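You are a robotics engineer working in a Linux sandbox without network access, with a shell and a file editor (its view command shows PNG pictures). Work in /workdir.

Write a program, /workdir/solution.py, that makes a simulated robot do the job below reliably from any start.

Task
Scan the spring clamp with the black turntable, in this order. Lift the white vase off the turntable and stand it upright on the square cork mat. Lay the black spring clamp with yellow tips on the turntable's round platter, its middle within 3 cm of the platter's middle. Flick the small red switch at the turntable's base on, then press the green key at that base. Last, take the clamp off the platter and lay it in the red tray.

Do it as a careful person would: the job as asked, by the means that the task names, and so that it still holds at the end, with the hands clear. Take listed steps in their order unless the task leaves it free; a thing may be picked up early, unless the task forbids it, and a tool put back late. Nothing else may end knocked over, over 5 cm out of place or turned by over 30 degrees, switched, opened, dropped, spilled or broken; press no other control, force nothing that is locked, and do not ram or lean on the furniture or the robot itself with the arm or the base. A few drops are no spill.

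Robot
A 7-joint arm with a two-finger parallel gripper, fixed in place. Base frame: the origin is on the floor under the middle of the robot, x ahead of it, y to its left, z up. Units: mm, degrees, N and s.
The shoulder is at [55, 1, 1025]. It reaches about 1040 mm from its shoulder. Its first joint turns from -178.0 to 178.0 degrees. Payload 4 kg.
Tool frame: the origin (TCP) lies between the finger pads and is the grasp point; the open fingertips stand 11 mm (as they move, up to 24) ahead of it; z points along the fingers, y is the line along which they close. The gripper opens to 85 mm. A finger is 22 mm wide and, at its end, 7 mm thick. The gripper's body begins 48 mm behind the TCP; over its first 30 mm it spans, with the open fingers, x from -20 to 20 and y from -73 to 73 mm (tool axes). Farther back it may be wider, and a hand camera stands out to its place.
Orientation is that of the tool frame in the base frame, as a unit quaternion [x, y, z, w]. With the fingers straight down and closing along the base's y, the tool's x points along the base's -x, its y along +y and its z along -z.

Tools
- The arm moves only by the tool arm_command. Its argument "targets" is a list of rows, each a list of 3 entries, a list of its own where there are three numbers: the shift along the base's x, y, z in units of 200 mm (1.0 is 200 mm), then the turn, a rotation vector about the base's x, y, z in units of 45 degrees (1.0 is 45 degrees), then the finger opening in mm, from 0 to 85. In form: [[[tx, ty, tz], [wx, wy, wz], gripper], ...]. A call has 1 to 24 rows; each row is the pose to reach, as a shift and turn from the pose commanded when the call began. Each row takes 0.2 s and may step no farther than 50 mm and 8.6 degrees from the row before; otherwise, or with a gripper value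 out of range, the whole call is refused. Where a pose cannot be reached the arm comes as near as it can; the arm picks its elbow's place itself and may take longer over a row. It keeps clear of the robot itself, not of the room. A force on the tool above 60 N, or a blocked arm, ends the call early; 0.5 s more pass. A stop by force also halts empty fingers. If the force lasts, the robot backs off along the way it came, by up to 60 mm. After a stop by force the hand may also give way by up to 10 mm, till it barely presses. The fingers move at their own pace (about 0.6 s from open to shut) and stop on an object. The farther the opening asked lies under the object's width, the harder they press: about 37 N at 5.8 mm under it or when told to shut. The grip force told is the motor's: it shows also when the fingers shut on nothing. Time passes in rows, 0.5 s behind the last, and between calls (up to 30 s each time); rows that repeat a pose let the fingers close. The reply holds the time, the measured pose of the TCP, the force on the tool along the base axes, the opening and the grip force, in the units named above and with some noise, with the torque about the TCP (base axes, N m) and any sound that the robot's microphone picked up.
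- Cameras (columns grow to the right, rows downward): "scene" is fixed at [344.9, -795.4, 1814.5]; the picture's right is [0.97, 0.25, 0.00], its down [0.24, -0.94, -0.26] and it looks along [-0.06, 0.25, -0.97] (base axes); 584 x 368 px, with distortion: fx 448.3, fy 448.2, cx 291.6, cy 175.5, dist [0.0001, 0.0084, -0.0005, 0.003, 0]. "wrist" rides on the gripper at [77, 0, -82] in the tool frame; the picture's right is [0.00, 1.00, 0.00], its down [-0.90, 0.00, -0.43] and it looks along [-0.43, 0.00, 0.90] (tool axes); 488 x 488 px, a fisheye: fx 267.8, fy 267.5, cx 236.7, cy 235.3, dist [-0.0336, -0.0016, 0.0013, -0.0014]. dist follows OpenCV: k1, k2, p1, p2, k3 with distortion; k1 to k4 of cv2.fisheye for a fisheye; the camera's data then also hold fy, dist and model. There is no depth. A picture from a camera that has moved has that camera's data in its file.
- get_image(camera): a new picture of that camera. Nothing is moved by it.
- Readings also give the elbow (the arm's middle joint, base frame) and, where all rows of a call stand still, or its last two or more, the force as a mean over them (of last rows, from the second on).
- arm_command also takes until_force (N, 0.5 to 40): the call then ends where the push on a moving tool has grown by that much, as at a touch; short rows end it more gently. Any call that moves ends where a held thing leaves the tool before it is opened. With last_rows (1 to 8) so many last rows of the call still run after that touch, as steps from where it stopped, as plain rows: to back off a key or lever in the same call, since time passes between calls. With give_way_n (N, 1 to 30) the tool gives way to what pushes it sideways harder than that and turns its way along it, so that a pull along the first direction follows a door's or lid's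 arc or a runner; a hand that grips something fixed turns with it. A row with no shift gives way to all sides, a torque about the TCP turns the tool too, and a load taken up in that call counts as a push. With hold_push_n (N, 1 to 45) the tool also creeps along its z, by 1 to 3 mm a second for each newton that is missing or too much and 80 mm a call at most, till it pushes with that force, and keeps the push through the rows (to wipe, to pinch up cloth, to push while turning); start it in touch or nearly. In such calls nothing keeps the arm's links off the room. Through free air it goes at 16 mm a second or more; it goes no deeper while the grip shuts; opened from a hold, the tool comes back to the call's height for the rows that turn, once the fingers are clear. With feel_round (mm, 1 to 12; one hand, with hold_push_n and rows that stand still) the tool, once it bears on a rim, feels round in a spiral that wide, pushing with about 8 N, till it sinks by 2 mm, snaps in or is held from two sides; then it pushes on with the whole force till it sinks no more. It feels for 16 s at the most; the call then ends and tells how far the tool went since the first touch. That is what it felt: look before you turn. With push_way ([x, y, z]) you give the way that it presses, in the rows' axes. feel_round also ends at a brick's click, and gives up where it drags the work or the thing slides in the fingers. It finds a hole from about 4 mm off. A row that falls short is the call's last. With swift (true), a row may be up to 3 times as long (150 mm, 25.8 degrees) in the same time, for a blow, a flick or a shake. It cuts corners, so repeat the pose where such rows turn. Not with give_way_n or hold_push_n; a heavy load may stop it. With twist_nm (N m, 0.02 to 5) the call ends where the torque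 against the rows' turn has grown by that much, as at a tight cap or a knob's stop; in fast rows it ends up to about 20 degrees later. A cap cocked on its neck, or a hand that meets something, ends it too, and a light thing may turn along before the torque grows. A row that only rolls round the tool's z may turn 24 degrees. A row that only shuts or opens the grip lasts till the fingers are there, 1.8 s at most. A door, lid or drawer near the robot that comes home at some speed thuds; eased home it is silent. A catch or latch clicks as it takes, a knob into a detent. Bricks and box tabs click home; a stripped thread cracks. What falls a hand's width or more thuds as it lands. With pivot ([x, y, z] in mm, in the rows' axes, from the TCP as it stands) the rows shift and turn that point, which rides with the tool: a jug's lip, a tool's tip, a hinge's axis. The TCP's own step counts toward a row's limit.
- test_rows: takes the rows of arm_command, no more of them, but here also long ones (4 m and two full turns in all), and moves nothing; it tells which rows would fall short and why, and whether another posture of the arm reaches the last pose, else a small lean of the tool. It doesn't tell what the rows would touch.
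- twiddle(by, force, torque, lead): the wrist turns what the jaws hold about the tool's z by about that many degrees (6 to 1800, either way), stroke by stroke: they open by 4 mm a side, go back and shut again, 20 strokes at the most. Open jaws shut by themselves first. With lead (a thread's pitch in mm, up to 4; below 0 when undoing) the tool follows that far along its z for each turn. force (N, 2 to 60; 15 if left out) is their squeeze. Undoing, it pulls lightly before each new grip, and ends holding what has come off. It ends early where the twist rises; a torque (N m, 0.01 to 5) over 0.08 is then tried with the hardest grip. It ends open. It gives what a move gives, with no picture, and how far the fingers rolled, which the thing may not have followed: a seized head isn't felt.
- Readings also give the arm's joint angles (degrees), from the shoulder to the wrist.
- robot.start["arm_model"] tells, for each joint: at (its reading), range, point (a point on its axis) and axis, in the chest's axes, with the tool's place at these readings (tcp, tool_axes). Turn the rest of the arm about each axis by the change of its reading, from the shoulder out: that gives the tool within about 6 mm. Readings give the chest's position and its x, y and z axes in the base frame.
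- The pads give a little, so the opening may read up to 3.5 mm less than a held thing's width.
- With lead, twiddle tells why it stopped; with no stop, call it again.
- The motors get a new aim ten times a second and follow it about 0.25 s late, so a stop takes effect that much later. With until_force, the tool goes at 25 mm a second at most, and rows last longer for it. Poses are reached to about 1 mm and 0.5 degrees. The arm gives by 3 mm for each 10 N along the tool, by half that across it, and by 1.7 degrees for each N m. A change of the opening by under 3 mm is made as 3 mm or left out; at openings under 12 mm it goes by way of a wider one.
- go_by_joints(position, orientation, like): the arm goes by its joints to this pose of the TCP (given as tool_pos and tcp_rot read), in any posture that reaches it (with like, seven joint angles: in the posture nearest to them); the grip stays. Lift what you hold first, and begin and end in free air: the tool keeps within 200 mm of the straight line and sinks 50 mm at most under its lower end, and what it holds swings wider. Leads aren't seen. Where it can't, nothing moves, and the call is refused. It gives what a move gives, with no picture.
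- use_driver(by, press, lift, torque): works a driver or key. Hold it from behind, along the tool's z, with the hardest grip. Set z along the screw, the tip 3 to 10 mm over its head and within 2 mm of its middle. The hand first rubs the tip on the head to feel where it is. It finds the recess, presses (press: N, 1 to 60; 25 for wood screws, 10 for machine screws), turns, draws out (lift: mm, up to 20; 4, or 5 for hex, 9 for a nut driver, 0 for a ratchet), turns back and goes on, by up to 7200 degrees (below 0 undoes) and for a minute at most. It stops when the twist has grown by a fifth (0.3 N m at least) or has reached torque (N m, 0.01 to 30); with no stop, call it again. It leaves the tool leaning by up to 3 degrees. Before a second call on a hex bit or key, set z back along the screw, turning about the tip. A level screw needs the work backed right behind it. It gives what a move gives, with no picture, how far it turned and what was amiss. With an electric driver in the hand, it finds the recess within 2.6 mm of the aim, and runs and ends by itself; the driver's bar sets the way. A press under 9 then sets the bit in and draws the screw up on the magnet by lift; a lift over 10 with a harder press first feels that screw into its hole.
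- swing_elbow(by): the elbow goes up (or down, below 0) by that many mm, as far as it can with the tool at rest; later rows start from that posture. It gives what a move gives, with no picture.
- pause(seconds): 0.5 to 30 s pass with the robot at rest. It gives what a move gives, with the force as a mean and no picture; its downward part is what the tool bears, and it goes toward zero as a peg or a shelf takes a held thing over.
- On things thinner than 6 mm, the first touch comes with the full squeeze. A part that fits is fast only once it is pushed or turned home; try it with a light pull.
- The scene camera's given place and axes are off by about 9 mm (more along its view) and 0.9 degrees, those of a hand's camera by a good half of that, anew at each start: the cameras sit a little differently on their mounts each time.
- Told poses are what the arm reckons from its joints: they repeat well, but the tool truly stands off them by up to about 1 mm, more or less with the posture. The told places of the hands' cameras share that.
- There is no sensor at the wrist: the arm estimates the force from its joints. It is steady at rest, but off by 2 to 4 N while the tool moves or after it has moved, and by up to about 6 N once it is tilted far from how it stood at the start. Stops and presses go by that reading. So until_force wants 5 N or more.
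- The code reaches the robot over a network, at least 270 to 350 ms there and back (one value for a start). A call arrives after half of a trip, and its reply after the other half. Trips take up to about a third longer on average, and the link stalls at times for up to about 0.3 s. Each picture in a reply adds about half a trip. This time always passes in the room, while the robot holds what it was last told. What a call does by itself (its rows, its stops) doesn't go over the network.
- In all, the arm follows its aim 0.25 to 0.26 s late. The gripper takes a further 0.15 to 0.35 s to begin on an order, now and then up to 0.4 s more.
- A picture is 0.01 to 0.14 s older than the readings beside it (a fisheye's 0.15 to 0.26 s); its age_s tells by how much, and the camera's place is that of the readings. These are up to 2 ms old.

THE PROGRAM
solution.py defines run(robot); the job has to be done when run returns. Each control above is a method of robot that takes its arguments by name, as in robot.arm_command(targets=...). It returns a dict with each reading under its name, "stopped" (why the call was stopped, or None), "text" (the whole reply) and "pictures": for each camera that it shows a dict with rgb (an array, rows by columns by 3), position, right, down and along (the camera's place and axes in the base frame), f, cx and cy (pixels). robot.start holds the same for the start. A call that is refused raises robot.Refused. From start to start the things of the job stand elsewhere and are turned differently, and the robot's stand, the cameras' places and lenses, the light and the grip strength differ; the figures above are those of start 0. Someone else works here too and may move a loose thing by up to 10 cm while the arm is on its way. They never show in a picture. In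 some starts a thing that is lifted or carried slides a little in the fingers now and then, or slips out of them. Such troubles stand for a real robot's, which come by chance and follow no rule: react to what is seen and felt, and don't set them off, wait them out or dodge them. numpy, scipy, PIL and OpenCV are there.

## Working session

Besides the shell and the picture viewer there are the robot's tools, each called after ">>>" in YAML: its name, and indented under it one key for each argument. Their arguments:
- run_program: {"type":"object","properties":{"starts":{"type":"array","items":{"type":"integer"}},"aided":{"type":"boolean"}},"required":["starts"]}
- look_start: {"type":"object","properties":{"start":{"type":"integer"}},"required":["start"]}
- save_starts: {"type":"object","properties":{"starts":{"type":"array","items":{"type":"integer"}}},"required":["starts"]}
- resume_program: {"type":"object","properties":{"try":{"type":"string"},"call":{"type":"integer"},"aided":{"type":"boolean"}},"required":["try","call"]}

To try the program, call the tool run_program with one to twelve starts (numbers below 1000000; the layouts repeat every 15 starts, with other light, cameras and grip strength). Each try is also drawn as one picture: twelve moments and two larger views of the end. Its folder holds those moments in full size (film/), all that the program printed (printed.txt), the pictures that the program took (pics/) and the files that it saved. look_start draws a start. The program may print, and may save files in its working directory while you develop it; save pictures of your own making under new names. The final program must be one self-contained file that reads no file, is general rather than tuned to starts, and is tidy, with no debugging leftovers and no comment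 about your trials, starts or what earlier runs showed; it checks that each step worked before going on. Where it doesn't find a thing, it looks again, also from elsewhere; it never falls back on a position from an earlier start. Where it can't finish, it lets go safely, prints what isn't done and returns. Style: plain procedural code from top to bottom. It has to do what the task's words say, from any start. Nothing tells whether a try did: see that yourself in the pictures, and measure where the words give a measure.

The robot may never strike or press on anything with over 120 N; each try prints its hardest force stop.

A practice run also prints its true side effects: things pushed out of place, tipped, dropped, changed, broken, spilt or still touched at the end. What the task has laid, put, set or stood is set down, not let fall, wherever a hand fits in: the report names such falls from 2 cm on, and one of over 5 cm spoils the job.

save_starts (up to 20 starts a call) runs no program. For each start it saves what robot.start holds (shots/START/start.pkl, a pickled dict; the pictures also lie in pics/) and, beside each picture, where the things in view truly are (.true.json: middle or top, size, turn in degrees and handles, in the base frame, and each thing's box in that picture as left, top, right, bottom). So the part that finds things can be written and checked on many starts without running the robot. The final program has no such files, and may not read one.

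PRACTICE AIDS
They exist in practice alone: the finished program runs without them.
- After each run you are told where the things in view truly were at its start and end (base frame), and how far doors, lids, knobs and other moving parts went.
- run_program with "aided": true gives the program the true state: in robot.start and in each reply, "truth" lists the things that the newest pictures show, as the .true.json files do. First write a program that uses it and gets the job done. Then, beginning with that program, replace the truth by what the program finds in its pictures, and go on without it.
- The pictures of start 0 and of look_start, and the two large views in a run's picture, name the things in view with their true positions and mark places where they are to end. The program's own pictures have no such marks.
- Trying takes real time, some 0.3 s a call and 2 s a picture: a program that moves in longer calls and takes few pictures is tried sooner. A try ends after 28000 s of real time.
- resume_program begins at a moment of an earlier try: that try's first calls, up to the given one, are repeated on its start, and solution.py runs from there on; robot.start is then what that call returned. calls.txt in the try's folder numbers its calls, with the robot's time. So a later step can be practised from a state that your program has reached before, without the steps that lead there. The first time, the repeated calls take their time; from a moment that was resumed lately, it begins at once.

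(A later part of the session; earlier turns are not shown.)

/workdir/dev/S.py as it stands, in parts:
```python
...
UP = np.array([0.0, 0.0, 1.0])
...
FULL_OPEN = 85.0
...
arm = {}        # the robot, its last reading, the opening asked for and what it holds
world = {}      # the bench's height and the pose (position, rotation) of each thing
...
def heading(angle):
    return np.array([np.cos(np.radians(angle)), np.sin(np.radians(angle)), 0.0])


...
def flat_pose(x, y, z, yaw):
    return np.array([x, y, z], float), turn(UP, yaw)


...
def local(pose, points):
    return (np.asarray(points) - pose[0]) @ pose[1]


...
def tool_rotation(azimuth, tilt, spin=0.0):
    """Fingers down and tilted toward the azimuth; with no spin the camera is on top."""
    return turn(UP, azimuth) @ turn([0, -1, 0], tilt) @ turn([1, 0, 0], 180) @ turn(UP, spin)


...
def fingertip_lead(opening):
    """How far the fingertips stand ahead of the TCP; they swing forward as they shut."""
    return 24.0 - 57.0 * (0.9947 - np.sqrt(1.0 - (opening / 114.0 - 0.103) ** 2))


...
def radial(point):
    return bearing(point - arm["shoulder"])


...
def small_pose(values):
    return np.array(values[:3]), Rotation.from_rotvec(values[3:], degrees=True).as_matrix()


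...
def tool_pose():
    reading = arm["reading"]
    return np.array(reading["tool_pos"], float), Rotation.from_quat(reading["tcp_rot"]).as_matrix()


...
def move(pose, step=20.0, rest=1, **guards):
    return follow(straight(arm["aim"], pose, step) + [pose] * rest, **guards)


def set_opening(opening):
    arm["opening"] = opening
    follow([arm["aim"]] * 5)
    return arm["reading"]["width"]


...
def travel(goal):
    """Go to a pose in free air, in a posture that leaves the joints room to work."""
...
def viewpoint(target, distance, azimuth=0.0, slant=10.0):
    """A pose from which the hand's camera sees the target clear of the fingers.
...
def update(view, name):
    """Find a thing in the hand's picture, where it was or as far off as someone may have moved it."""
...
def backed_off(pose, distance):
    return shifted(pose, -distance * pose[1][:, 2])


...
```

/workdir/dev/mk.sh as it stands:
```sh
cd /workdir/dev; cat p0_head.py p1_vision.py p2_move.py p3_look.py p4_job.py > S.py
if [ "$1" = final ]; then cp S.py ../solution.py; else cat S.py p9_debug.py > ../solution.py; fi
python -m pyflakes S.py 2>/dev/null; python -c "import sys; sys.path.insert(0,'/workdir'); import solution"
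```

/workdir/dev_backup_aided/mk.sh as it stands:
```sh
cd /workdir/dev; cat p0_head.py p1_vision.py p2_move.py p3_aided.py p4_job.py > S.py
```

View /workdir/runs/039_start22/film.png

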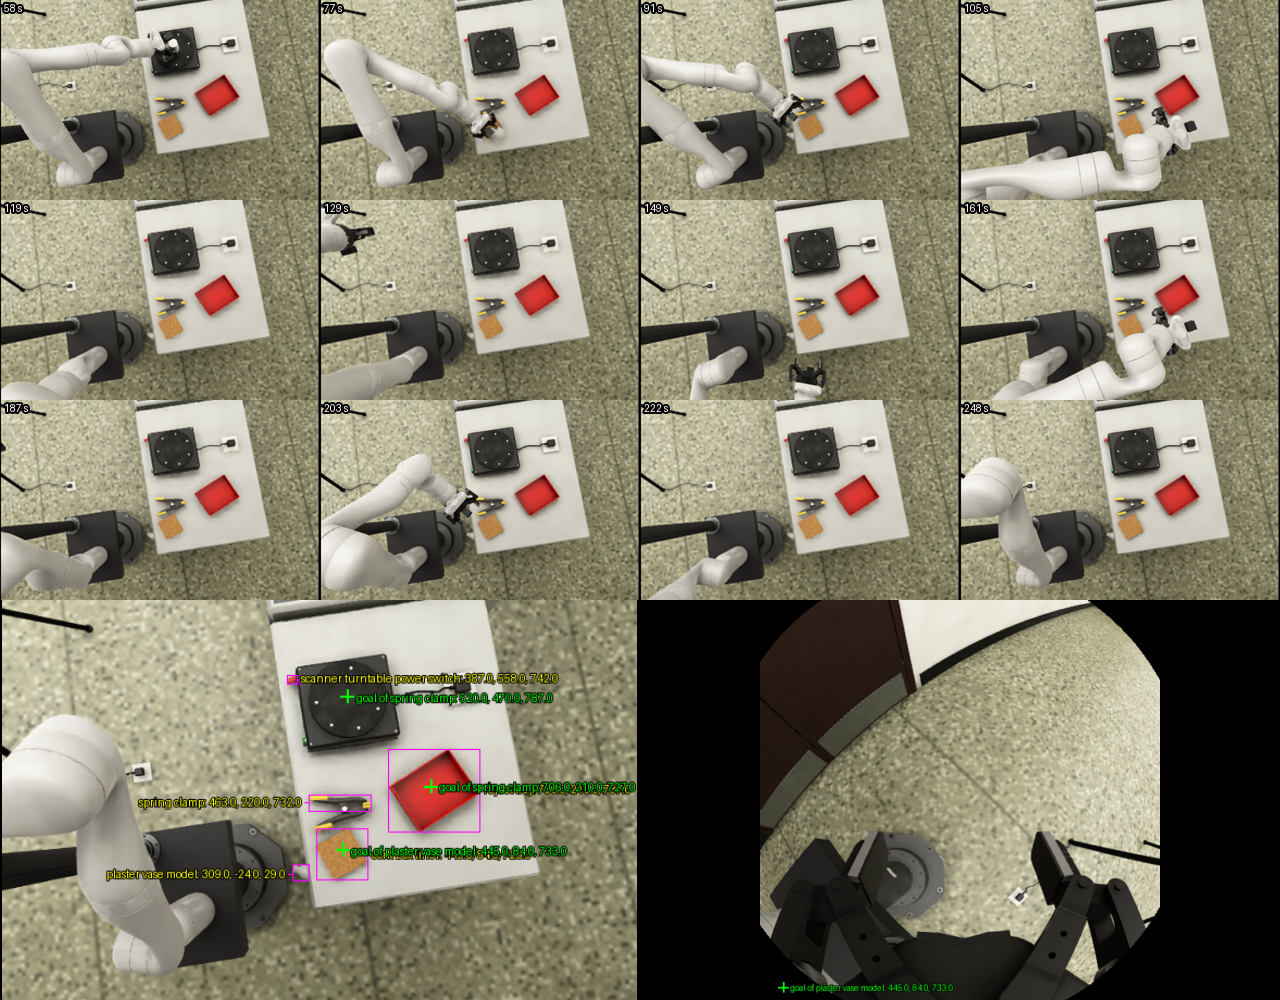

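```bash
cd /workdir && sed -n 28,45p runs/039_start22/calls.txt
cat > solution.py <<'EOF'
import numpy as np
def show(robot, r, tag):
    print(tag, r['time'], r['tool_pos'], r['width'], r['finger_force'], r['wrist_force'], r.get('ft_torque'), r.get('stopped'), r.get('heard'))
def truth(robot, cam='wrist'):
    r = robot.get_image(camera=cam)
    for t in r['truth']:
        if 'vase' in t['name']: print('   ', cam, t['centre'], 'tilt', t['tilt'], t['foot_top_z'])
def run(robot):
    show(robot, robot.start, 'start')
    truth(robot)
    for w in (46, 50, 54, 58, 62, 66, 72, 78, 85):
        r = robot.arm_command(targets=[[[0,0,0],[0,0,0],w]]*3); show(robot, r, 'open %d' % w)
        truth(robot)
EOF
```

```text
28 57.9 s arm_command
29 60.0 s arm_command
30 62.0 s arm_command
31 63.8 s arm_command
32 67.3 s arm_command
33 69.2 s arm_command
34 70.5 s arm_command
35 71.8 s arm_command
36 72.1 s get_image
37 76.7 s arm_command
38 79.0 s arm_command
39 81.4 s arm_command
40 84.6 s arm_command
41 84.9 s get_image
42 88.8 s arm_command
43 89.1 s get_image
44 90.5 s get_image
45 97.4 s arm_command
```

>>> resume_program:
  try: "039_start22"
  call: 37
  aided: true

```text
start 22: the program ran to its end; ended at 96 s after 19 calls; force stops 0; side effects: scan model tipped; scan model on the floor; scan model was dropped, not set down; picture: runs/040_start22/film.png
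truly, at the start (base frame, mm): plaster vase model middle [574.0, 476.0, 837.0], turned -128.0 degrees; cork box liner middle [445.0, 84.0, 725.0], turned 110.0 degrees; spring clamp middle [463.0, 220.0, 732.0], turned 0.0 degrees; scanner platter top [520.0, 470.0, 787.0], turned -90.0 degrees; scanner turntable power switch middle [387.0, 558.0, 742.0], turned to -0.0 degrees (shut 0.0, open 50.0); scanner turntable scan key middle [394.0, 385.0, 748.0], slid to -0.0 (shut 0.0, open 4.0); reject tray middle [706.0, 210.0, 737.0], turned 24.0 degrees; scanner turntable platter middle [520.0, 470.0, 782.0], turned to 0.0 degrees (shut 0.0, open 360.0); scanner turntable middle [520.0, 470.0, 747.0], turned -90.0 degrees
truly, at the end (base frame, mm): plaster vase model middle [607.0, -263.0, 29.0], turned 0.0 degrees; cork box liner middle [445.0, 84.0, 725.0], turned 110.0 degrees; spring clamp middle [463.0, 220.0, 732.0], turned 0.0 degrees; scanner platter top [520.0, 470.0, 787.0], turned -79.0 degrees; scanner turntable power switch middle [387.0, 558.0, 742.0], turned to -0.0 degrees (shut 0.0, open 50.0); reject tray middle [745.0, 209.0, 737.0], turned 18.0 degrees; scanner turntable platter middle [520.0, 470.0, 782.0], turned to 10.5 degrees (shut 0.0, open 360.0); scanner turntable middle [520.0, 470.0, 747.0], turned -90.0 degrees; scanner turntable cord middle [725.0, 473.0, 730.0]; scanner turntable plug middle [830.0, 470.0, 732.0], turned -90.0 degrees
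truly, parts that move: scanner turntable power switch turns from 0 (shut) to 50 (open) degrees: -0 at the start, -0 to -0 on the way, -0 at the end; scanner turntable scan key slides from 0 (shut) to 4 (open) mm: -0 at the start, -0 to -0 on the way, -0 at the end; scanner turntable platter turns from 0 (shut) to 360 (open) degrees: 0 at the start, 0 to 10.5 on the way, 10.5 at the end
start 76.0 [498.8, 209.7, 859.2] 0.0 24.1 [0.8, 0.0, -1.7] [-0.15, -0.01, 0.03] None None
    wrist [607.0, -263.0, 29.0] tilt 101 [-22.0, 81.0]
open 46 78.4 [498.9, 209.9, 859.6] 45.6 0.0 [0.8, 0.0, -1.7] [-0.15, -0.02, 0.04] None None
    wrist [607.0, -263.0, 29.0] tilt 101 [-22.0, 81.0]
open 50 80.6 [498.9, 209.9, 859.6] 50.8 0.1 [0.8, -0.1, -1.7] [-0.14, 0.01, 0.04] None None
    wrist [607.0, -263.0, 29.0] tilt 101 [-22.0, 81.0]
open 54 82.6 [498.9, 209.9, 859.6] 54.7 0.0 [0.8, 0.0, -1.6] [-0.16, -0.02, 0.05] None None
    wrist [607.0, -263.0, 29.0] tilt 101 [-22.0, 81.0]
open 58 84.6 [498.9, 210.0, 859.6] 58.5 0.0 [0.8, 0.0, -1.6] [-0.14, -0.01, 0.04] None None
    wrist [607.0, -263.0, 29.0] tilt 101 [-22.0, 81.0]
open 62 86.6 [498.9, 209.9, 859.6] 62.4 0.1 [0.8, 0.0, -1.6] [-0.14, 0.0, 0.03] None None
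    wrist [607.0, -263.0, 29.0] tilt 101 [-22.0, 81.0]
open 66 88.7 [498.9, 210.0, 859.6] 66.5 0.0 [0.8, 0.0, -1.7] [-0.14, 0.01, 0.02] None None
    wrist [607.0, -263.0, 29.0] tilt 101 [-22.0, 81.0]
open 72 90.9 [498.9, 209.9, 859.6] 72.4 0.1 [0.8, 0.0, -1.7] [-0.14, 0.0, 0.03] None None
    wrist [607.0, -263.0, 29.0] tilt 101 [-22.0, 81.0]
open 78 93.1 [498.9, 209.9, 859.6] 78.4 0.0 [0.8, -0.1, -1.7] [-0.16, -0.02, 0.02] None None
    wrist [607.0, -263.0, 29.0] tilt 101 [-22.0, 81.0]
open 85 95.5 [498.9, 209.9, 859.6] 85.2 0.2 [0.8, 0.0, -1.6] [-0.14, -0.01, 0.04] None None
    wrist [607.0, -263.0, 29.0] tilt 101 [-22.0, 81.0]
```

```bash
cd /workdir && ls runs | head -40 | tr '\n' ' '; echo; ls old dev_backup_aided; for r in runs/00[1-9]*; do echo "== $r"; grep -n -i "vase" $r/solution.py | head -8 | cut -c1-200; done 2>/dev/null | head -120
```

```text
002_start4 003_start4 004_start4 005_start4 006_start0 006_start12 006_start3 006_start7 007_start0 007_start1 007_start12 007_start2 007_start5 007_start9 008_start9 009_start4 009_start9 010_start0 010_start1 010_start10 010_start11 010_start12 010_start13 010_start14 010_start3 010_start5 010_start6 010_start7 010_start8 011_start3 012_start8 013_start8 014_start11 015_start11 016_start11 017_start11 018_start11 019_start11 019_start3 019_start8 
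dev_backup_aided:
S.py
base.py
cam.py
ed.py
fake.py
mk.sh
mont.py
p0_head.py
p1_vision.py
p2_move.py
p3_aided.py
p3_look.py
p4_job.py
replay.py
tr.py
x.py

old:
006_start3
007_start0
007_start1
007_start12
007_start2
007_start5
== runs/002_start4
== runs/003_start4
53:    V=np.array(truth(st,'plaster vase model')['centre']); M=np.array(truth(st,'cork box liner')['centre'])
66:    move(robot,G+Z*25,R,step=8,hold=2); r=pic(robot); print(truth(r,'plaster vase model'))
69:    move(robot,G2+Z*82,R2,step=25,hold=2); r=pic(robot); print(truth(r,'plaster vase model'))
70:    move(robot,G2+Z*12,R2,step=15,hold=2); r=pic(robot); print(truth(r,'plaster vase model'))
73:    move(robot,G2-z2*90,R2,step=20,hold=2); r=pic(robot); print(truth(r,'plaster vase model'))
== runs/004_start4
== runs/005_start4
== runs/006_start0
1:"""Scan a spring clamp on a turntable: vase to the mat, clamp to the platter, switch on,
29:VASE_PROFILE = np.array([[0, 20], [12, 27], [35, 34], [58, 28], [82, 14], [100, 20]], float)
109:    if name == "vase":
127:SURFACE = {name: surface_points(name) for name in ("turntable", "vase", "mat", "clamp", "tray")}
308:NAMES = dict(vase='plaster vase model', mat='cork box liner', clamp='spring clamp', tray='reject tray', turntable='scanner platter')
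341:    travel(viewpoint(world[name][0] + (50 if name == 'vase' else 10) * UP, 240))
387:def vase_spot():
397:def plan_vase_placing(grip):
== runs/006_start12
1:"""Scan a spring clamp on a turntable: vase to the mat, clamp to the platter, switch on,
29:VASE_PROFILE = np.array([[0, 20], [12, 27], [35, 34], [58, 28], [82, 14], [100, 20]], float)
109:    if name == "vase":
127:SURFACE = {name: surface_points(name) for name in ("turntable", "vase", "mat", "clamp", "tray")}
308:NAMES = dict(vase='plaster vase model', mat='cork box liner', clamp='spring clamp', tray='reject tray', turntable='scanner platter')
341:    travel(viewpoint(world[name][0] + (50 if name == 'vase' else 10) * UP, 240))
387:def vase_spot():
397:def plan_vase_placing(grip):
== runs/006_start3
1:"""Scan a spring clamp on a turntable: vase to the mat, clamp to the platter, switch on,
29:VASE_PROFILE = np.array([[0, 20], [12, 27], [35, 34], [58, 28], [82, 14], [100, 20]], float)
109:    if name == "vase":
127:SURFACE = {name: surface_points(name) for name in ("turntable", "vase", "mat", "clamp", "tray")}
308:NAMES = dict(vase='plaster vase model', mat='cork box liner', clamp='spring clamp', tray='reject tray', turntable='scanner platter')
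341:    travel(viewpoint(world[name][0] + (50 if name == 'vase' else 10) * UP, 240))
387:def vase_spot():
397:def plan_vase_placing(grip):
== runs/006_start7
1:"""Scan a spring clamp on a turntable: vase to the mat, clamp to the platter, switch on,
29:VASE_PROFILE = np.array([[0, 20], [12, 27], [35, 34], [58, 28], [82, 14], [100, 20]], float)
109:    if name == "vase":
127:SURFACE = {name: surface_points(name) for name in ("turntable", "vase", "mat", "clamp", "tray")}
308:NAMES = dict(vase='plaster vase model', mat='cork box liner', clamp='spring clamp', tray='reject tray', turntable='scanner platter')
341:    travel(viewpoint(world[name][0] + (50 if name == 'vase' else 10) * UP, 240))
387:def vase_spot():
397:def plan_vase_placing(grip):
== runs/007_start0
1:"""Scan a spring clamp on a turntable: vase to the mat, clamp to the platter, switch on,
30:VASE_PROFILE = np.array([[0, 20], [12, 27], [35, 34], [58, 28], [82, 14], [100, 20]], float)
110:    if name == "vase":
128:SURFACE = {name: surface_points(name) for name in ("turntable", "vase", "mat", "clamp", "tray")}
323:NAMES = dict(vase='plaster vase model', mat='cork box liner', clamp='spring clamp', tray='reject tray', turntable='scanner platter')
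357:    travel(viewpoint(world[name][0] + (50 if name == 'vase' else 10) * UP, 240))
403:def vase_spot():
413:def plan_vase_placing(grip):
== runs/007_start1
1:"""Scan a spring clamp on a turntable: vase to the mat, clamp to the platter, switch on,
30:VASE_PROFILE = np.array([[0, 20], [12, 27], [35, 34], [58, 28], [82, 14], [100, 20]], float)
110:    if name == "vase":
128:SURFACE = {name: surface_points(name) for name in ("turntable", "vase", "mat", "clamp", "tray")}
323:NAMES = dict(vase='plaster vase model', mat='cork box liner', clamp='spring clamp', tray='reject tray', turntable='scanner platter')
357:    travel(viewpoint(world[name][0] + (50 if name == 'vase' else 10) * UP, 240))
403:def vase_spot():
413:def plan_vase_placing(grip):
== runs/007_start12
1:"""Scan a spring clamp on a turntable: vase to the mat, clamp to the platter, switch on,
30:VASE_PROFILE = np.array([[0, 20], [12, 27], [35, 34], [58, 28], [82, 14], [100, 20]], float)
110:    if name == "vase":
128:SURFACE = {name: surface_points(name) for name in ("turntable", "vase", "mat", "clamp", "tray")}
323:NAMES = dict(vase='plaster vase model', mat='cork box liner', clamp='spring clamp', tray='reject tray', turntable='scanner platter')
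357:    travel(viewpoint(world[name][0] + (50 if name == 'vase' else 10) * UP, 240))
403:def vase_spot():
413:def plan_vase_placing(grip):
== runs/007_start2
1:"""Scan a spring clamp on a turntable: vase to the mat, clamp to the platter, switch on,
30:VASE_PROFILE = np.array([[0, 20], [12, 27], [35, 34], [58, 28], [82, 14], [100, 20]], float)
110:    if name == "vase":
128:SURFACE = {name: surface_points(name) for name in ("turntable", "vase", "mat", "clamp", "tray")}
323:NAMES = dict(vase='plaster vase model', mat='cork box liner', clamp='spring clamp', tray='reject tray', turntable='scanner platter')
357:    travel(viewpoint(world[name][0] + (50 if name == 'vase' else 10) * UP, 240))
403:def vase_spot():
413:def plan_vase_placing(grip):
== runs/007_start5
1:"""Scan a spring clamp on a turntable: vase to the mat, clamp to the platter, switch on,
30:VASE_PROFILE = np.array([[0, 20], [12, 27], [35, 34], [58, 28], [82, 14], [100, 20]], float)
110:    if name == "vase":
128:SURFACE = {name: surface_points(name) for name in ("turntable", "vase", "mat", "clamp", "tray")}
323:NAMES = dict(vase='plaster vase model', mat='cork box liner', clamp='spring clamp', tray='reject tray', turntable='scanner platter')
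357:    travel(viewpoint(world[name][0] + (50 if name == 'vase' else 10) * UP, 240))
403:def vase_spot():
413:def plan_vase_placing(grip):
== runs/007_start9
1:"""Scan a spring clamp on a turntable: vase to the mat, clamp to the platter, switch on,
30:VASE_PROFILE = np.array([[0, 20], [12, 27], [35, 34], [58, 28], [82, 14], [100, 20]], float)
110:    if name == "vase":
128:SURFACE = {name: surface_points(name) for name in ("turntable", "vase", "mat", "clamp", "tray")}
323:NAMES = dict(vase='plaster vase model', mat='cork box liner', clamp='spring clamp', tray='reject tray', turntable='scanner platter')
357:    travel(viewpoint(world[name][0] + (50 if name == 'vase' else 10) * UP, 240))
403:def vase_spot():
413:def plan_vase_placing(grip):
== runs/008_start9
1:"""Scan a spring clamp on a turntable: vase to the mat, clamp to the platter, switch on,
30:VASE_PROFILE = np.array([[0, 20], [12, 27], [35, 34], [58, 28], [82, 14], [100, 20]], float)
110:    if name == "vase":
128:SURFACE = {name: surface_points(name) for name in ("turntable", "vase", "mat", "clamp", "tray")}
323:NAMES = dict(vase='plaster vase model', mat='cork box liner', clamp='spring clamp', tray='reject tray', turntable='scanner platter')
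357:    travel(viewpoint(world[name][0] + (50 if name == 'vase' else 10) * UP, 240))
403:def vase_spot():
413:def plan_vase_placing(grip):
== runs/009_start4
1:"""Scan a spring clamp on a turntable: vase to the mat, clamp to the platter, switch on,
32:VASE_PROFILE = np.array([[0, 20], [12, 27], [35, 34], [58, 28], [82, 14], [100, 20]], float)
113:    if name == "vase":
131:SURFACE = {name: surface_points(name) for name in ("turntable", "vase", "mat", "clamp", "tray")}
241:    "vase": [("white", np.vstack([ring(r, z, 32) for z, r in VASE_PROFILE[span]]))
331:SYMMETRY = {"turntable": 360, "clamp": 360, "tray": 180, "mat": 90, "vase": 10}
664:LOOSE_THINGS = ("tray", "mat", "clamp", "vase")
678:    """The view less the vase and the clamp where they may hide the thing sought, and less
== runs/009_start9
1:"""Scan a spring clamp on a turntable: vase to the mat, clamp to the platter, switch on,
32:VASE_PROFILE = np.array([[0, 20], [12, 27], [35, 34], [58, 28], [82, 14], [100, 20]], float)
```

```bash
cd /workdir && sed -n 50,80p runs/003_start4/solution.py; cat runs/003_start4/printed.txt | cut -c1-200 | head -40; grep -n -A22 "def plan_vase_grasp\|def vase_grasps" runs/006_start0/solution.py | cut -c1-170; grep -H -i "vase" runs/006_start*/log.txt runs/007_start*/log.txt | cut -c1-200 | head -60
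```

```text
def run(robot):
    note(robot.start); S['grip'] = 85
    st=robot.start
    V=np.array(truth(st,'plaster vase model')['centre']); M=np.array(truth(st,'cork box liner')['centre'])
    C=np.array(truth(st,'spring clamp')['centre']); cy=truth(st,'spring clamp')['yaw']
    P=np.array(truth(st,'scanner platter')['top']); inw=truth(st,'scanner platter')['yaw']+90
    T=np.array(truth(st,'reject tray')['centre']); ty=truth(st,'reject tray')['yaw']
    az=np.degrees(np.arctan2(V[1],V[0]-60))
    move(robot, [480, 300, 1000], tool_axes(30, 20))
    R=tool_axes(az,80)
    move(robot,V-130*u(az)+Z*10,R,hold=2); pic(robot)
    R=tool_axes(az,45); z=R.apply([0,0,1])
    G=V+Z*33-z*6
    move(robot,G-z*90,R,hold=2); pic(robot)
    move(robot,G,R,step=20,hold=2); pic(robot)
    r=move(robot,G,R,grip=0,hold=5); pic(robot); print(r['text'])
    move(robot,G+Z*25,R,step=8,hold=2); r=pic(robot); print(truth(r,'plaster vase model'))
    a2=np.degrees(np.arctan2(M[1],M[0]-60))+25; R2=tool_axes(a2,45); z2=R2.apply([0,0,1])
    G2=M+Z*(5+83)-z2*6
    move(robot,G2+Z*82,R2,step=25,hold=2); r=pic(robot); print(truth(r,'plaster vase model'))
    move(robot,G2+Z*12,R2,step=15,hold=2); r=pic(robot); print(truth(r,'plaster vase model'))
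    creep(robot,-Z*20,1.2,until_force=6); r=note(robot.pause(seconds=0.5)); print(r['wrist_force'],r['tool_pos'],G2)
    move(robot,pose()[0],grip=70,hold=5)
    move(robot,G2-z2*90,R2,step=20,hold=2); r=pic(robot); print(truth(r,'plaster vase model'))
    move(robot,pose()[0]+Z*60)
    piv=C+u(cy)*10-u(cy+90)*21; R=tool_axes(cy,30); z=R.apply([0,0,1])
    G=piv-u(cy)*8; G[2]=746.5
    move(robot,G+Z*200-u(cy)*50,R); 
    move(robot,G-z*90,R,hold=2); pic(robot)
    move(robot,G,R,step=15,hold=2); pic(robot)
    r=move(robot,G,R,grip=0,hold=5); pic(robot)
move [ 480  300 1000] -> [ 480.   301.  1000.4] ang 0.1 F [-0.6, 3.7, 0.6] w 85.2 0.0 q [52.1, 17.9, 20.1, 98.2, -6.5, 45.2, -0.2] None t 4.5 []
move [504.  415.2 847. ] -> [503.8 414.3 846.8] ang 0.2 F [-2.5, 7.5, -1.7] w 85.2 0.0 q [36.7, 65.1, -7.5, 129.5, 2.1, -94.1, 7.2] None t 8.3 []
move [549.4 457.6 937.9] -> [548.9 458.  938.2] ang 0.4 F [-0.3, 4.3, -0.9] w 85.2 0.0 q [43.0, 32.8, 0.0, 102.1, -11.1, 0.0, 11.4] None t 11.8 []
move [595.9 501.1 874.2] -> [596.6 501.2 873.5] ang 0.3 F [-1.3, 3.6, -1.1] w 85.2 0.1 q [41.8, 45.4, -1.5, 91.2, -10.5, -1.6, 11.4] None t 14.7 []
move [595.9 501.1 874.2] -> [596.3 500.8 874.8] ang 0.3 F [-2.1, 4.8, -1.2] w 52.1 33.5 q [42.5, 45.2, -0.6, 91.3, -11.0, -1.5, 11.0] None t 17.3 []
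time: 17.3
tool_pos: [596.3, 500.8, 874.8]
tcp_rot: [0.86, 0.337, 0.356, -0.141]
wrist_force: [-2.1, 4.8, -1.2]
mean force: [-2.05, 4.67, -1.21]
ft_torque: [-0.25, -0.29, -0.47]
width: 52.1
finger_force: 33.5
joint angles: [42.5, 45.2, -0.6, 91.3, -11.0, -1.5, 11.0]
elbow: [284.0, 197.9, 1320.8]
joints allow a turn about the tool's z of: [350.0, -270.0]
chest position: [0.1, -0.1, 1024.9]
chest axes: [[1.0, 0.0, 0.0], [0.0, 1.0, 0.0], [0.0, 0.0, 1.0]]
move [595.9 501.1 899.2] -> [595.9 501.  898.7] ang 0.3 F [-2.2, 4.1, -2.9] w 52.1 33.4 q [44.0, 42.8, 1.3, 90.6, -11.2, 1.7, 10.6] None t 20.0 []
{'name': 'plaster vase model', 'centre': [599.0, 504.0, 861.0], 'size': [68.0, 68.0, 100.0], 'yaw': 22.0, 'tilt': 0, 'foot_top_z': [810.0, 911.0]}
move [502.  162.  899.2] -> [501.3 161.7 899.5] ang 0.2 F [-1.0, 4.0, -3.5] w 52.1 33.0 q [-34.2, 33.0, -47.4, 133.1, 29.1, -13.0, 14.1] None t 24.8 []
{'name': 'plaster vase model', 'centre': [504.0, 164.0, 861.0], 'size': [68.0, 68.0, 100.0], 'yaw': 24.0, 'tilt': 0, 'foot_top_z': [811.0, 911.0]}
move [502.  162.  829.2] -> [502.4 162.6 828.8] ang 0.6 F [0.3, 4.7, -3.2] w 52.1 33.6 q [-22.4, 42.4, -32.1, 135.3, 25.7, -26.8, 22.9] None t 27.7 []
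{'name': 'plaster vase model', 'centre': [505.0, 165.0, 790.0], 'size': [68.0, 68.0, 100.0], 'yaw': 25.0, 'tilt': 0, 'foot_top_z': [740.0, 840.0]}
creep [ -0.  -0. -20.] [501.8, 162.3, 818.9] [-0.7, 4.8, -0.2] 52.1 stopped in row 12: the force on the tool changed by as much as was asked; the commanded pose now lies on the row's line, as far alon
[-0.8, 4.7, 0.1] [501.8, 162.2, 818.9] [502.01807109 161.98203711 817.24264069]
move [501.8 162.2 818.9] -> [501.8 162.2 819. ] ang 0.0 F [-0.6, 4.6, 0.0] w 70.3 0.1 q [-22.2, 44.5, -31.7, 135.5, 24.2, -28.5, 25.6] None t 35.4 []
move [457.3 116.7 880.9] -> [458.2 117.  880.6] ang 0.2 F [-0.3, 2.6, -0.2] w 70.3 0.1 q [-43.8, 34.3, -47.0, 141.0, 35.4, -18.1, 17.1] None t 37.7 []
{'name': 'plaster vase model', 'centre': [505.0, 164.0, 780.0], 'size': [68.0, 68.0, 100.0], 'yaw': 25.0, 'tilt': 0, 'foot_top_z': [730.0, 830.0]}
move [458.2 117.  940.6] -> [458.  116.4 940.4] ang 0.3 F [-1.6, 3.6, -1.5] w 70.3 0.0 q [-62.2, 31.8, -72.1, 136.8, 39.2, -2.0, 8.0] None t 39.6 []
move [540.  322.  946.5] -> [539.2 321.9 946.8] ang 0.4 F [-0.8, 1.7, 0.7] w 70.3 0.2 q [70.1, 31.5, 38.4, 98.2, -0.2, 31.9, -39.8] None t 43.8 []
move [545.  322.  824.4] -> [545.4 323.2 824.4] ang 0.5 F [-0.3, 2.6, -0.8] w 70.3 0.0 q [65.2, 43.8, 32.5, 103.3, -4.7, 15.6, -40.9] None t 46.6 []
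move [590.  322.  746.5] -> [590.2 321.7 746.6] ang 0.2 F [-1.2, 2.8, 0.1] w 70.3 0.1 q [57.0, 54.4, 26.8, 97.4, -6.0, 9.2, -39.1] None t 49.7 []
move [590.  322.  746.5] -> [590.1 322.1 746.9] ang 0.3 F [-1.7, 3.0, 2.0] w 59.5 33.9 q [57.8, 54.6, 27.5, 97.7, -6.1, 8.8, -39.5] None t 52.3 []
move [590.  322.  846.5] -> [590.5 321.6 846.1] ang 0.3 F [-1.2, 3.0, -1.3] w 59.5 33.9 q [58.9, 43.6, 29.9, 95.9, -3.9, 20.8, -37.2] None t 55.5 []
{'name': 'spring clamp', 'centre': [588.0, 344.0, 832.0], 'size': [152.0, 43.0, 23.0], 'yaw': 1.0, 'tilt': 2, 'foot_top_z': [819.0, 845.0], 'handles': [[552.0, 321.0, 831.0]]}
move [577.1 515.8 846.5] -> [577.2 515.5 847. ] ang 0.3 F [-1.7, 2.9, -1.6] w 59.5 33.8 q [43.5, 49.6, -2.4, 76.0, 4.0, 24.4, -2.4] None t 58.9 []
move [577.1 515.8 823.5] -> [576.4 516.2 822.8] ang 0.4 F [-1.3, 2.6, -1.8] w 59.5 33.6 q [43.4, 51.6, -2.5, 76.8, 4.2, 21.7, -2.1] None t 61.4 []
creep [ -0.  -0. -18.] [576.4, 516.5, 814.1] [-1.7, 1.7, 1.4] 59.5 stopped in row 11: the force on the tool changed by as much as was asked; the commanded pose now lies on the row's line, as far along
[-1.4, 1.9, 0.8] [576.0, 515.6, 814.4] [577.11192332 515.82620716 813.5       ]
435:def vase_grasps():
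436-    """Poses with the pads on the vase's shoulder, above its centre of mass."""
437-    foot = world["vase"][0]
438-    for swing, tilt in itertools.product(range(-75, 76, 15), (35, 40, 45, 50)):
439-        rotation = tool_rotation(radial(foot) + swing, tilt)
440-        pad_corner = rotation @ [-11, 0, fingertip_lead(62)]
441-        position = foot + 48 * UP - 4 * heading(radial(foot) + swing) - pad_corner
442-        yield abs(swing) / 30 + abs(tilt - 45) / 5, (position, rotation), FULL_OPEN
443-
444-
445-def clamp_grasps():
446-    """Poses with the pads on both sides of the clamp's hinge, where squeezing does not open it."""
447-    clamp = world["clamp"]
448-    for end, tilt, opening in itertools.product((0, 180), range(0, 46, 5), (78, 70, 65)):
449-        rotation = tool_rotation(end, tilt)
450-        pad_corner = rotation @ [-11, 0, fingertip_lead(54)]
451-        reach_ahead = np.interp(tilt, [0, 20, 30, 45], [11, 9, 5, 0])
452-        corner = [CLAMP_PIVOT, 0, 2] - reach_ahead * heading(end)
453-        cost = abs(tilt - 25) / 8 + end / 90 + (78 - opening) ** 2 / 12
454-        yield cost, compose(clamp, (corner - pad_corner, rotation)), opening
455-
456-
457-HELD_WIDTH = {"vase": (36, 72), "clamp": (45, 68)}
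runs/007_start0/log.txt:grasp vase [ 521. -706.  856.] tilt 45 twist 0 room 167
runs/007_start0/log.txt:place vase [ 181. -580.  799.] cost 0 twist 1 lean 0
runs/007_start1/log.txt:grasp vase [493. 538. 856.] tilt 45 twist 0 room 144
runs/007_start1/log.txt:place vase [472. 248. 799.] cost 1 twist 45 lean 0
runs/007_start12/log.txt:grasp vase [819.   2. 856.] tilt 45 twist 0 room 176
runs/007_start12/log.txt:place vase [ 501. -266.  799.] cost 1 twist 33 lean 0
runs/007_start12/log.txt:SLID vase [  6.2   1.4 -11.7] 52.8 [5] t 41.5
runs/007_start12/log.txt:MOVED vase [ 510. -266.  739.] -> [ 514. -264.  730.] -130 -133 tool [ 445.5 -226.8  918.2] t 58.1
runs/007_start2/log.txt:grasp vase [806.  43. 856.] tilt 45 twist 0 room 167
runs/007_start2/log.txt:place vase [ 440. -210.  799.] cost 1 twist 54 lean 0
runs/007_start5/log.txt:grasp vase [624. 590. 856.] tilt 45 twist 0 room 181
runs/007_start5/log.txt:place vase [768. 126. 799.] cost 0 twist 0 lean 0
runs/007_start9/log.txt:grasp vase [813. 100. 856.] tilt 45 twist 0 room 255
runs/007_start9/log.txt:place vase [ 402. -186.  799.] cost 2 twist 63 lean 0
runs/007_start9/log.txt:TILTED {'name': 'plaster vase model', 'centre': [449.0, -292.0, 749.0], 'size': [68.0, 68.0, 100.0], 'yaw': -78.0, 'tilt': 102, 'foot_top_z': [692.0, 806.0]}
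runs/007_start9/log.txt:TILTED {'name': 'plaster vase model', 'centre': [449.0, -292.0, 749.0], 'size': [68.0, 68.0, 100.0], 'yaw': -78.0, 'tilt': 102, 'foot_top_z': [692.0, 806.0]}
runs/007_start9/log.txt:MOVED vase [ 506. -162.  803.] -> [ 449. -292.  692.] 154 -78 tool [ 434.6 -136.   983. ] t 53.4
runs/007_start9/log.txt:grasp vase [ 440. -293.  761.] tilt 45 twist 46 room 26
runs/007_start9/log.txt:TILTED {'name': 'plaster vase model', 'centre': [449.0, -292.0, 749.0], 'size': [68.0, 68.0, 100.0], 'yaw': -78.0, 'tilt': 102, 'foot_top_z': [692.0, 806.0]}
runs/007_start9/log.txt:TILTED {'name': 'plaster vase model', 'centre': [449.0, -292.0, 749.0], 'size': [68.0, 68.0, 100.0], 'yaw': -78.0, 'tilt': 102, 'foot_top_z': [692.0, 806.0]}
runs/007_start9/log.txt:grasp vase [ 440. -293.  761.] tilt 45 twist 46 room 26
runs/007_start9/log.txt:TILTED {'name': 'plaster vase model', 'centre': [449.0, -292.0, 749.0], 'size': [68.0, 68.0, 100.0], 'yaw': -78.0, 'tilt': 102, 'foot_top_z': [692.0, 806.0]}
runs/007_start9/log.txt:TILTED {'name': 'plaster vase model', 'centre': [449.0, -292.0, 749.0], 'size': [68.0, 68.0, 100.0], 'yaw': -78.0, 'tilt': 102, 'foot_top_z': [692.0, 806.0]}
runs/007_start9/log.txt:grasp vase [ 440. -293.  761.] tilt 45 twist 46 room 26
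runs/007_start9/log.txt:TILTED {'name': 'plaster vase model', 'centre': [449.0, -292.0, 749.0], 'size': [68.0, 68.0, 100.0], 'yaw': -78.0, 'tilt': 102, 'foot_top_z': [692.0, 806.0]}
runs/007_start9/log.txt:TILTED {'name': 'plaster vase model', 'centre': [449.0, -292.0, 749.0], 'size': [68.0, 68.0, 100.0], 'yaw': -78.0, 'tilt': 102, 'foot_top_z': [692.0, 806.0]}
runs/007_start9/log.txt:grasp vase [ 440. -293.  761.] tilt 45 twist 46 room 26
runs/007_start9/log.txt:TILTED {'name': 'plaster vase model', 'centre': [449.0, -292.0, 749.0], 'size': [68.0, 68.0, 100.0], 'yaw': -78.0, 'tilt': 102, 'foot_top_z': [692.0, 806.0]}
runs/007_start9/log.txt:TILTED {'name': 'plaster vase model', 'centre': [449.0, -292.0, 749.0], 'size': [68.0, 68.0, 100.0], 'yaw': -78.0, 'tilt': 102, 'foot_top_z': [692.0, 806.0]}
runs/007_start9/log.txt:grasp vase [ 440. -293.  761.] tilt 45 twist 46 room 26
runs/007_start9/log.txt:TILTED {'name': 'plaster vase model', 'centre': [449.0, -292.0, 749.0], 'size': [68.0, 68.0, 100.0], 'yaw': -78.0, 'tilt': 102, 'foot_top_z': [692.0, 806.0]}
runs/007_start9/log.txt:TILTED {'name': 'plaster vase model', 'centre': [449.0, -292.0, 749.0], 'size': [68.0, 68.0, 100.0], 'yaw': -78.0, 'tilt': 102, 'foot_top_z': [692.0, 806.0]}
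runs/007_start9/log.txt:grasp vase [ 440. -293.  761.] tilt 45 twist 46 room 26
runs/007_start9/log.txt:TILTED {'name': 'plaster vase model', 'centre': [449.0, -292.0, 749.0], 'size': [68.0, 68.0, 100.0], 'yaw': -78.0, 'tilt': 102, 'foot_top_z': [692.0, 806.0]}
runs/007_start9/log.txt:TILTED {'name': 'plaster vase model', 'centre': [449.0, -292.0, 749.0], 'size': [68.0, 68.0, 100.0], 'yaw': -78.0, 'tilt': 102, 'foot_top_z': [692.0, 806.0]}
runs/007_start9/log.txt:grasp vase [ 440. -293.  761.] tilt 45 twist 46 room 26grep: runs/006_start*/log.txt: No such file or directory
```

```bash
cd /workdir && cat > dev/p7_grip.py <<'EOF'


def true_vase(cam='scene'):
    for cam in ('scene', 'wrist'):
        for t in arm['robot'].get_image(camera=cam)['truth']:
            if 'vase' in t['name']: return t
def run(robot):
    arm.update(robot=robot, reading=robot.start, opening=FULL_OPEN, held=None, clicks=0)
    arm["shoulder"] = np.array(robot.start["chest position"]) + [*robot.start["arm_model"]["point"][0][:2], 0]
    arm["aim"], arm["camera error"] = tool_pose(), small_pose(np.zeros(6))
    world.clear(); world["bench"] = 720
    T = {t['name']: t for t in robot.start['truth']}
    top = np.array(T['scanner platter']['top']); world['turntable'] = flat_pose(top[0], top[1], 720, T['scanner turntable']['yaw'] + 90)
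    travel(viewpoint(top, 300))
    for rep in range(ROUNDS):
        kind = KINDS[rep % len(KINDS)]
        t = true_vase()
        if t is None or t['tilt'] > 5: print('vase down', t); return
        foot = np.array(t['centre']) - 50 * UP; world['vase'] = flat_pose(*foot, 0)
        rotation = tool_rotation(radial(foot) + 20, 45)
        if kind == 'shoulder':
            grasp = foot + 48 * UP - 4 * heading(radial(foot) + 20) - rotation @ [-11, 0, fingertip_lead(62)], rotation
        else:
            grasp = foot + 35 * UP - rotation @ np.array(kind, float), rotation
        travel(backed_off(grasp, 70))
        t2 = true_vase()
        if np.linalg.norm(np.array(t2['centre']) - t['centre']) > 3: print('moved'); continue
        ok = move(grasp, 12, until_force=15)
        w0 = set_opening(0); f0 = arm['reading']['finger_force']
        rel = lambda t: local(tool_pose(), t['centre'])
        r0 = rel(t); out = []
        home = grasp[0] + (top - foot) * [1, 1, 0] * 0.8
        for k, (goal, step) in enumerate([(grasp[0] + 45 * UP, 8), (home + [35, 0, 45], 8), (home + [0, 35, 45], 8), (home + [-35, 0, 45], 8), (home + [0, 0, 45], 8)]):
            move((goal, rotation), step)
            out.append('%s/%s%s' % (arm['reading']['width'], round(arm['reading']['finger_force']), '!' if arm['reading']['stopped'] else ''))
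            if arm['reading']['width'] < 30: break
        t = true_vase()
        slide = rotation @ (rel(t) - r0)
        print(rep, kind, ok, 'w0', w0, f0, out, 'slide', slide.round(0), 'tilt', t['tilt'], 't', arm['reading']['time'])
        if arm['reading']['width'] > 30:
            move((tool_pose()[0] - (t['centre'][2] - 50 - 787 + 3) * UP, rotation), 3, until_force=9)
        set_opening(85); move(backed_off(arm['aim'], 70), 15)
EOF
sh dev/mk.sh final; (cat dev/S.py; echo "ROUNDS = 8; KINDS = [(3, 0, -1)]"; cat dev/p7_grip.py) > solution.py; python3 -c "import solution"
```

```text
(no output)
```

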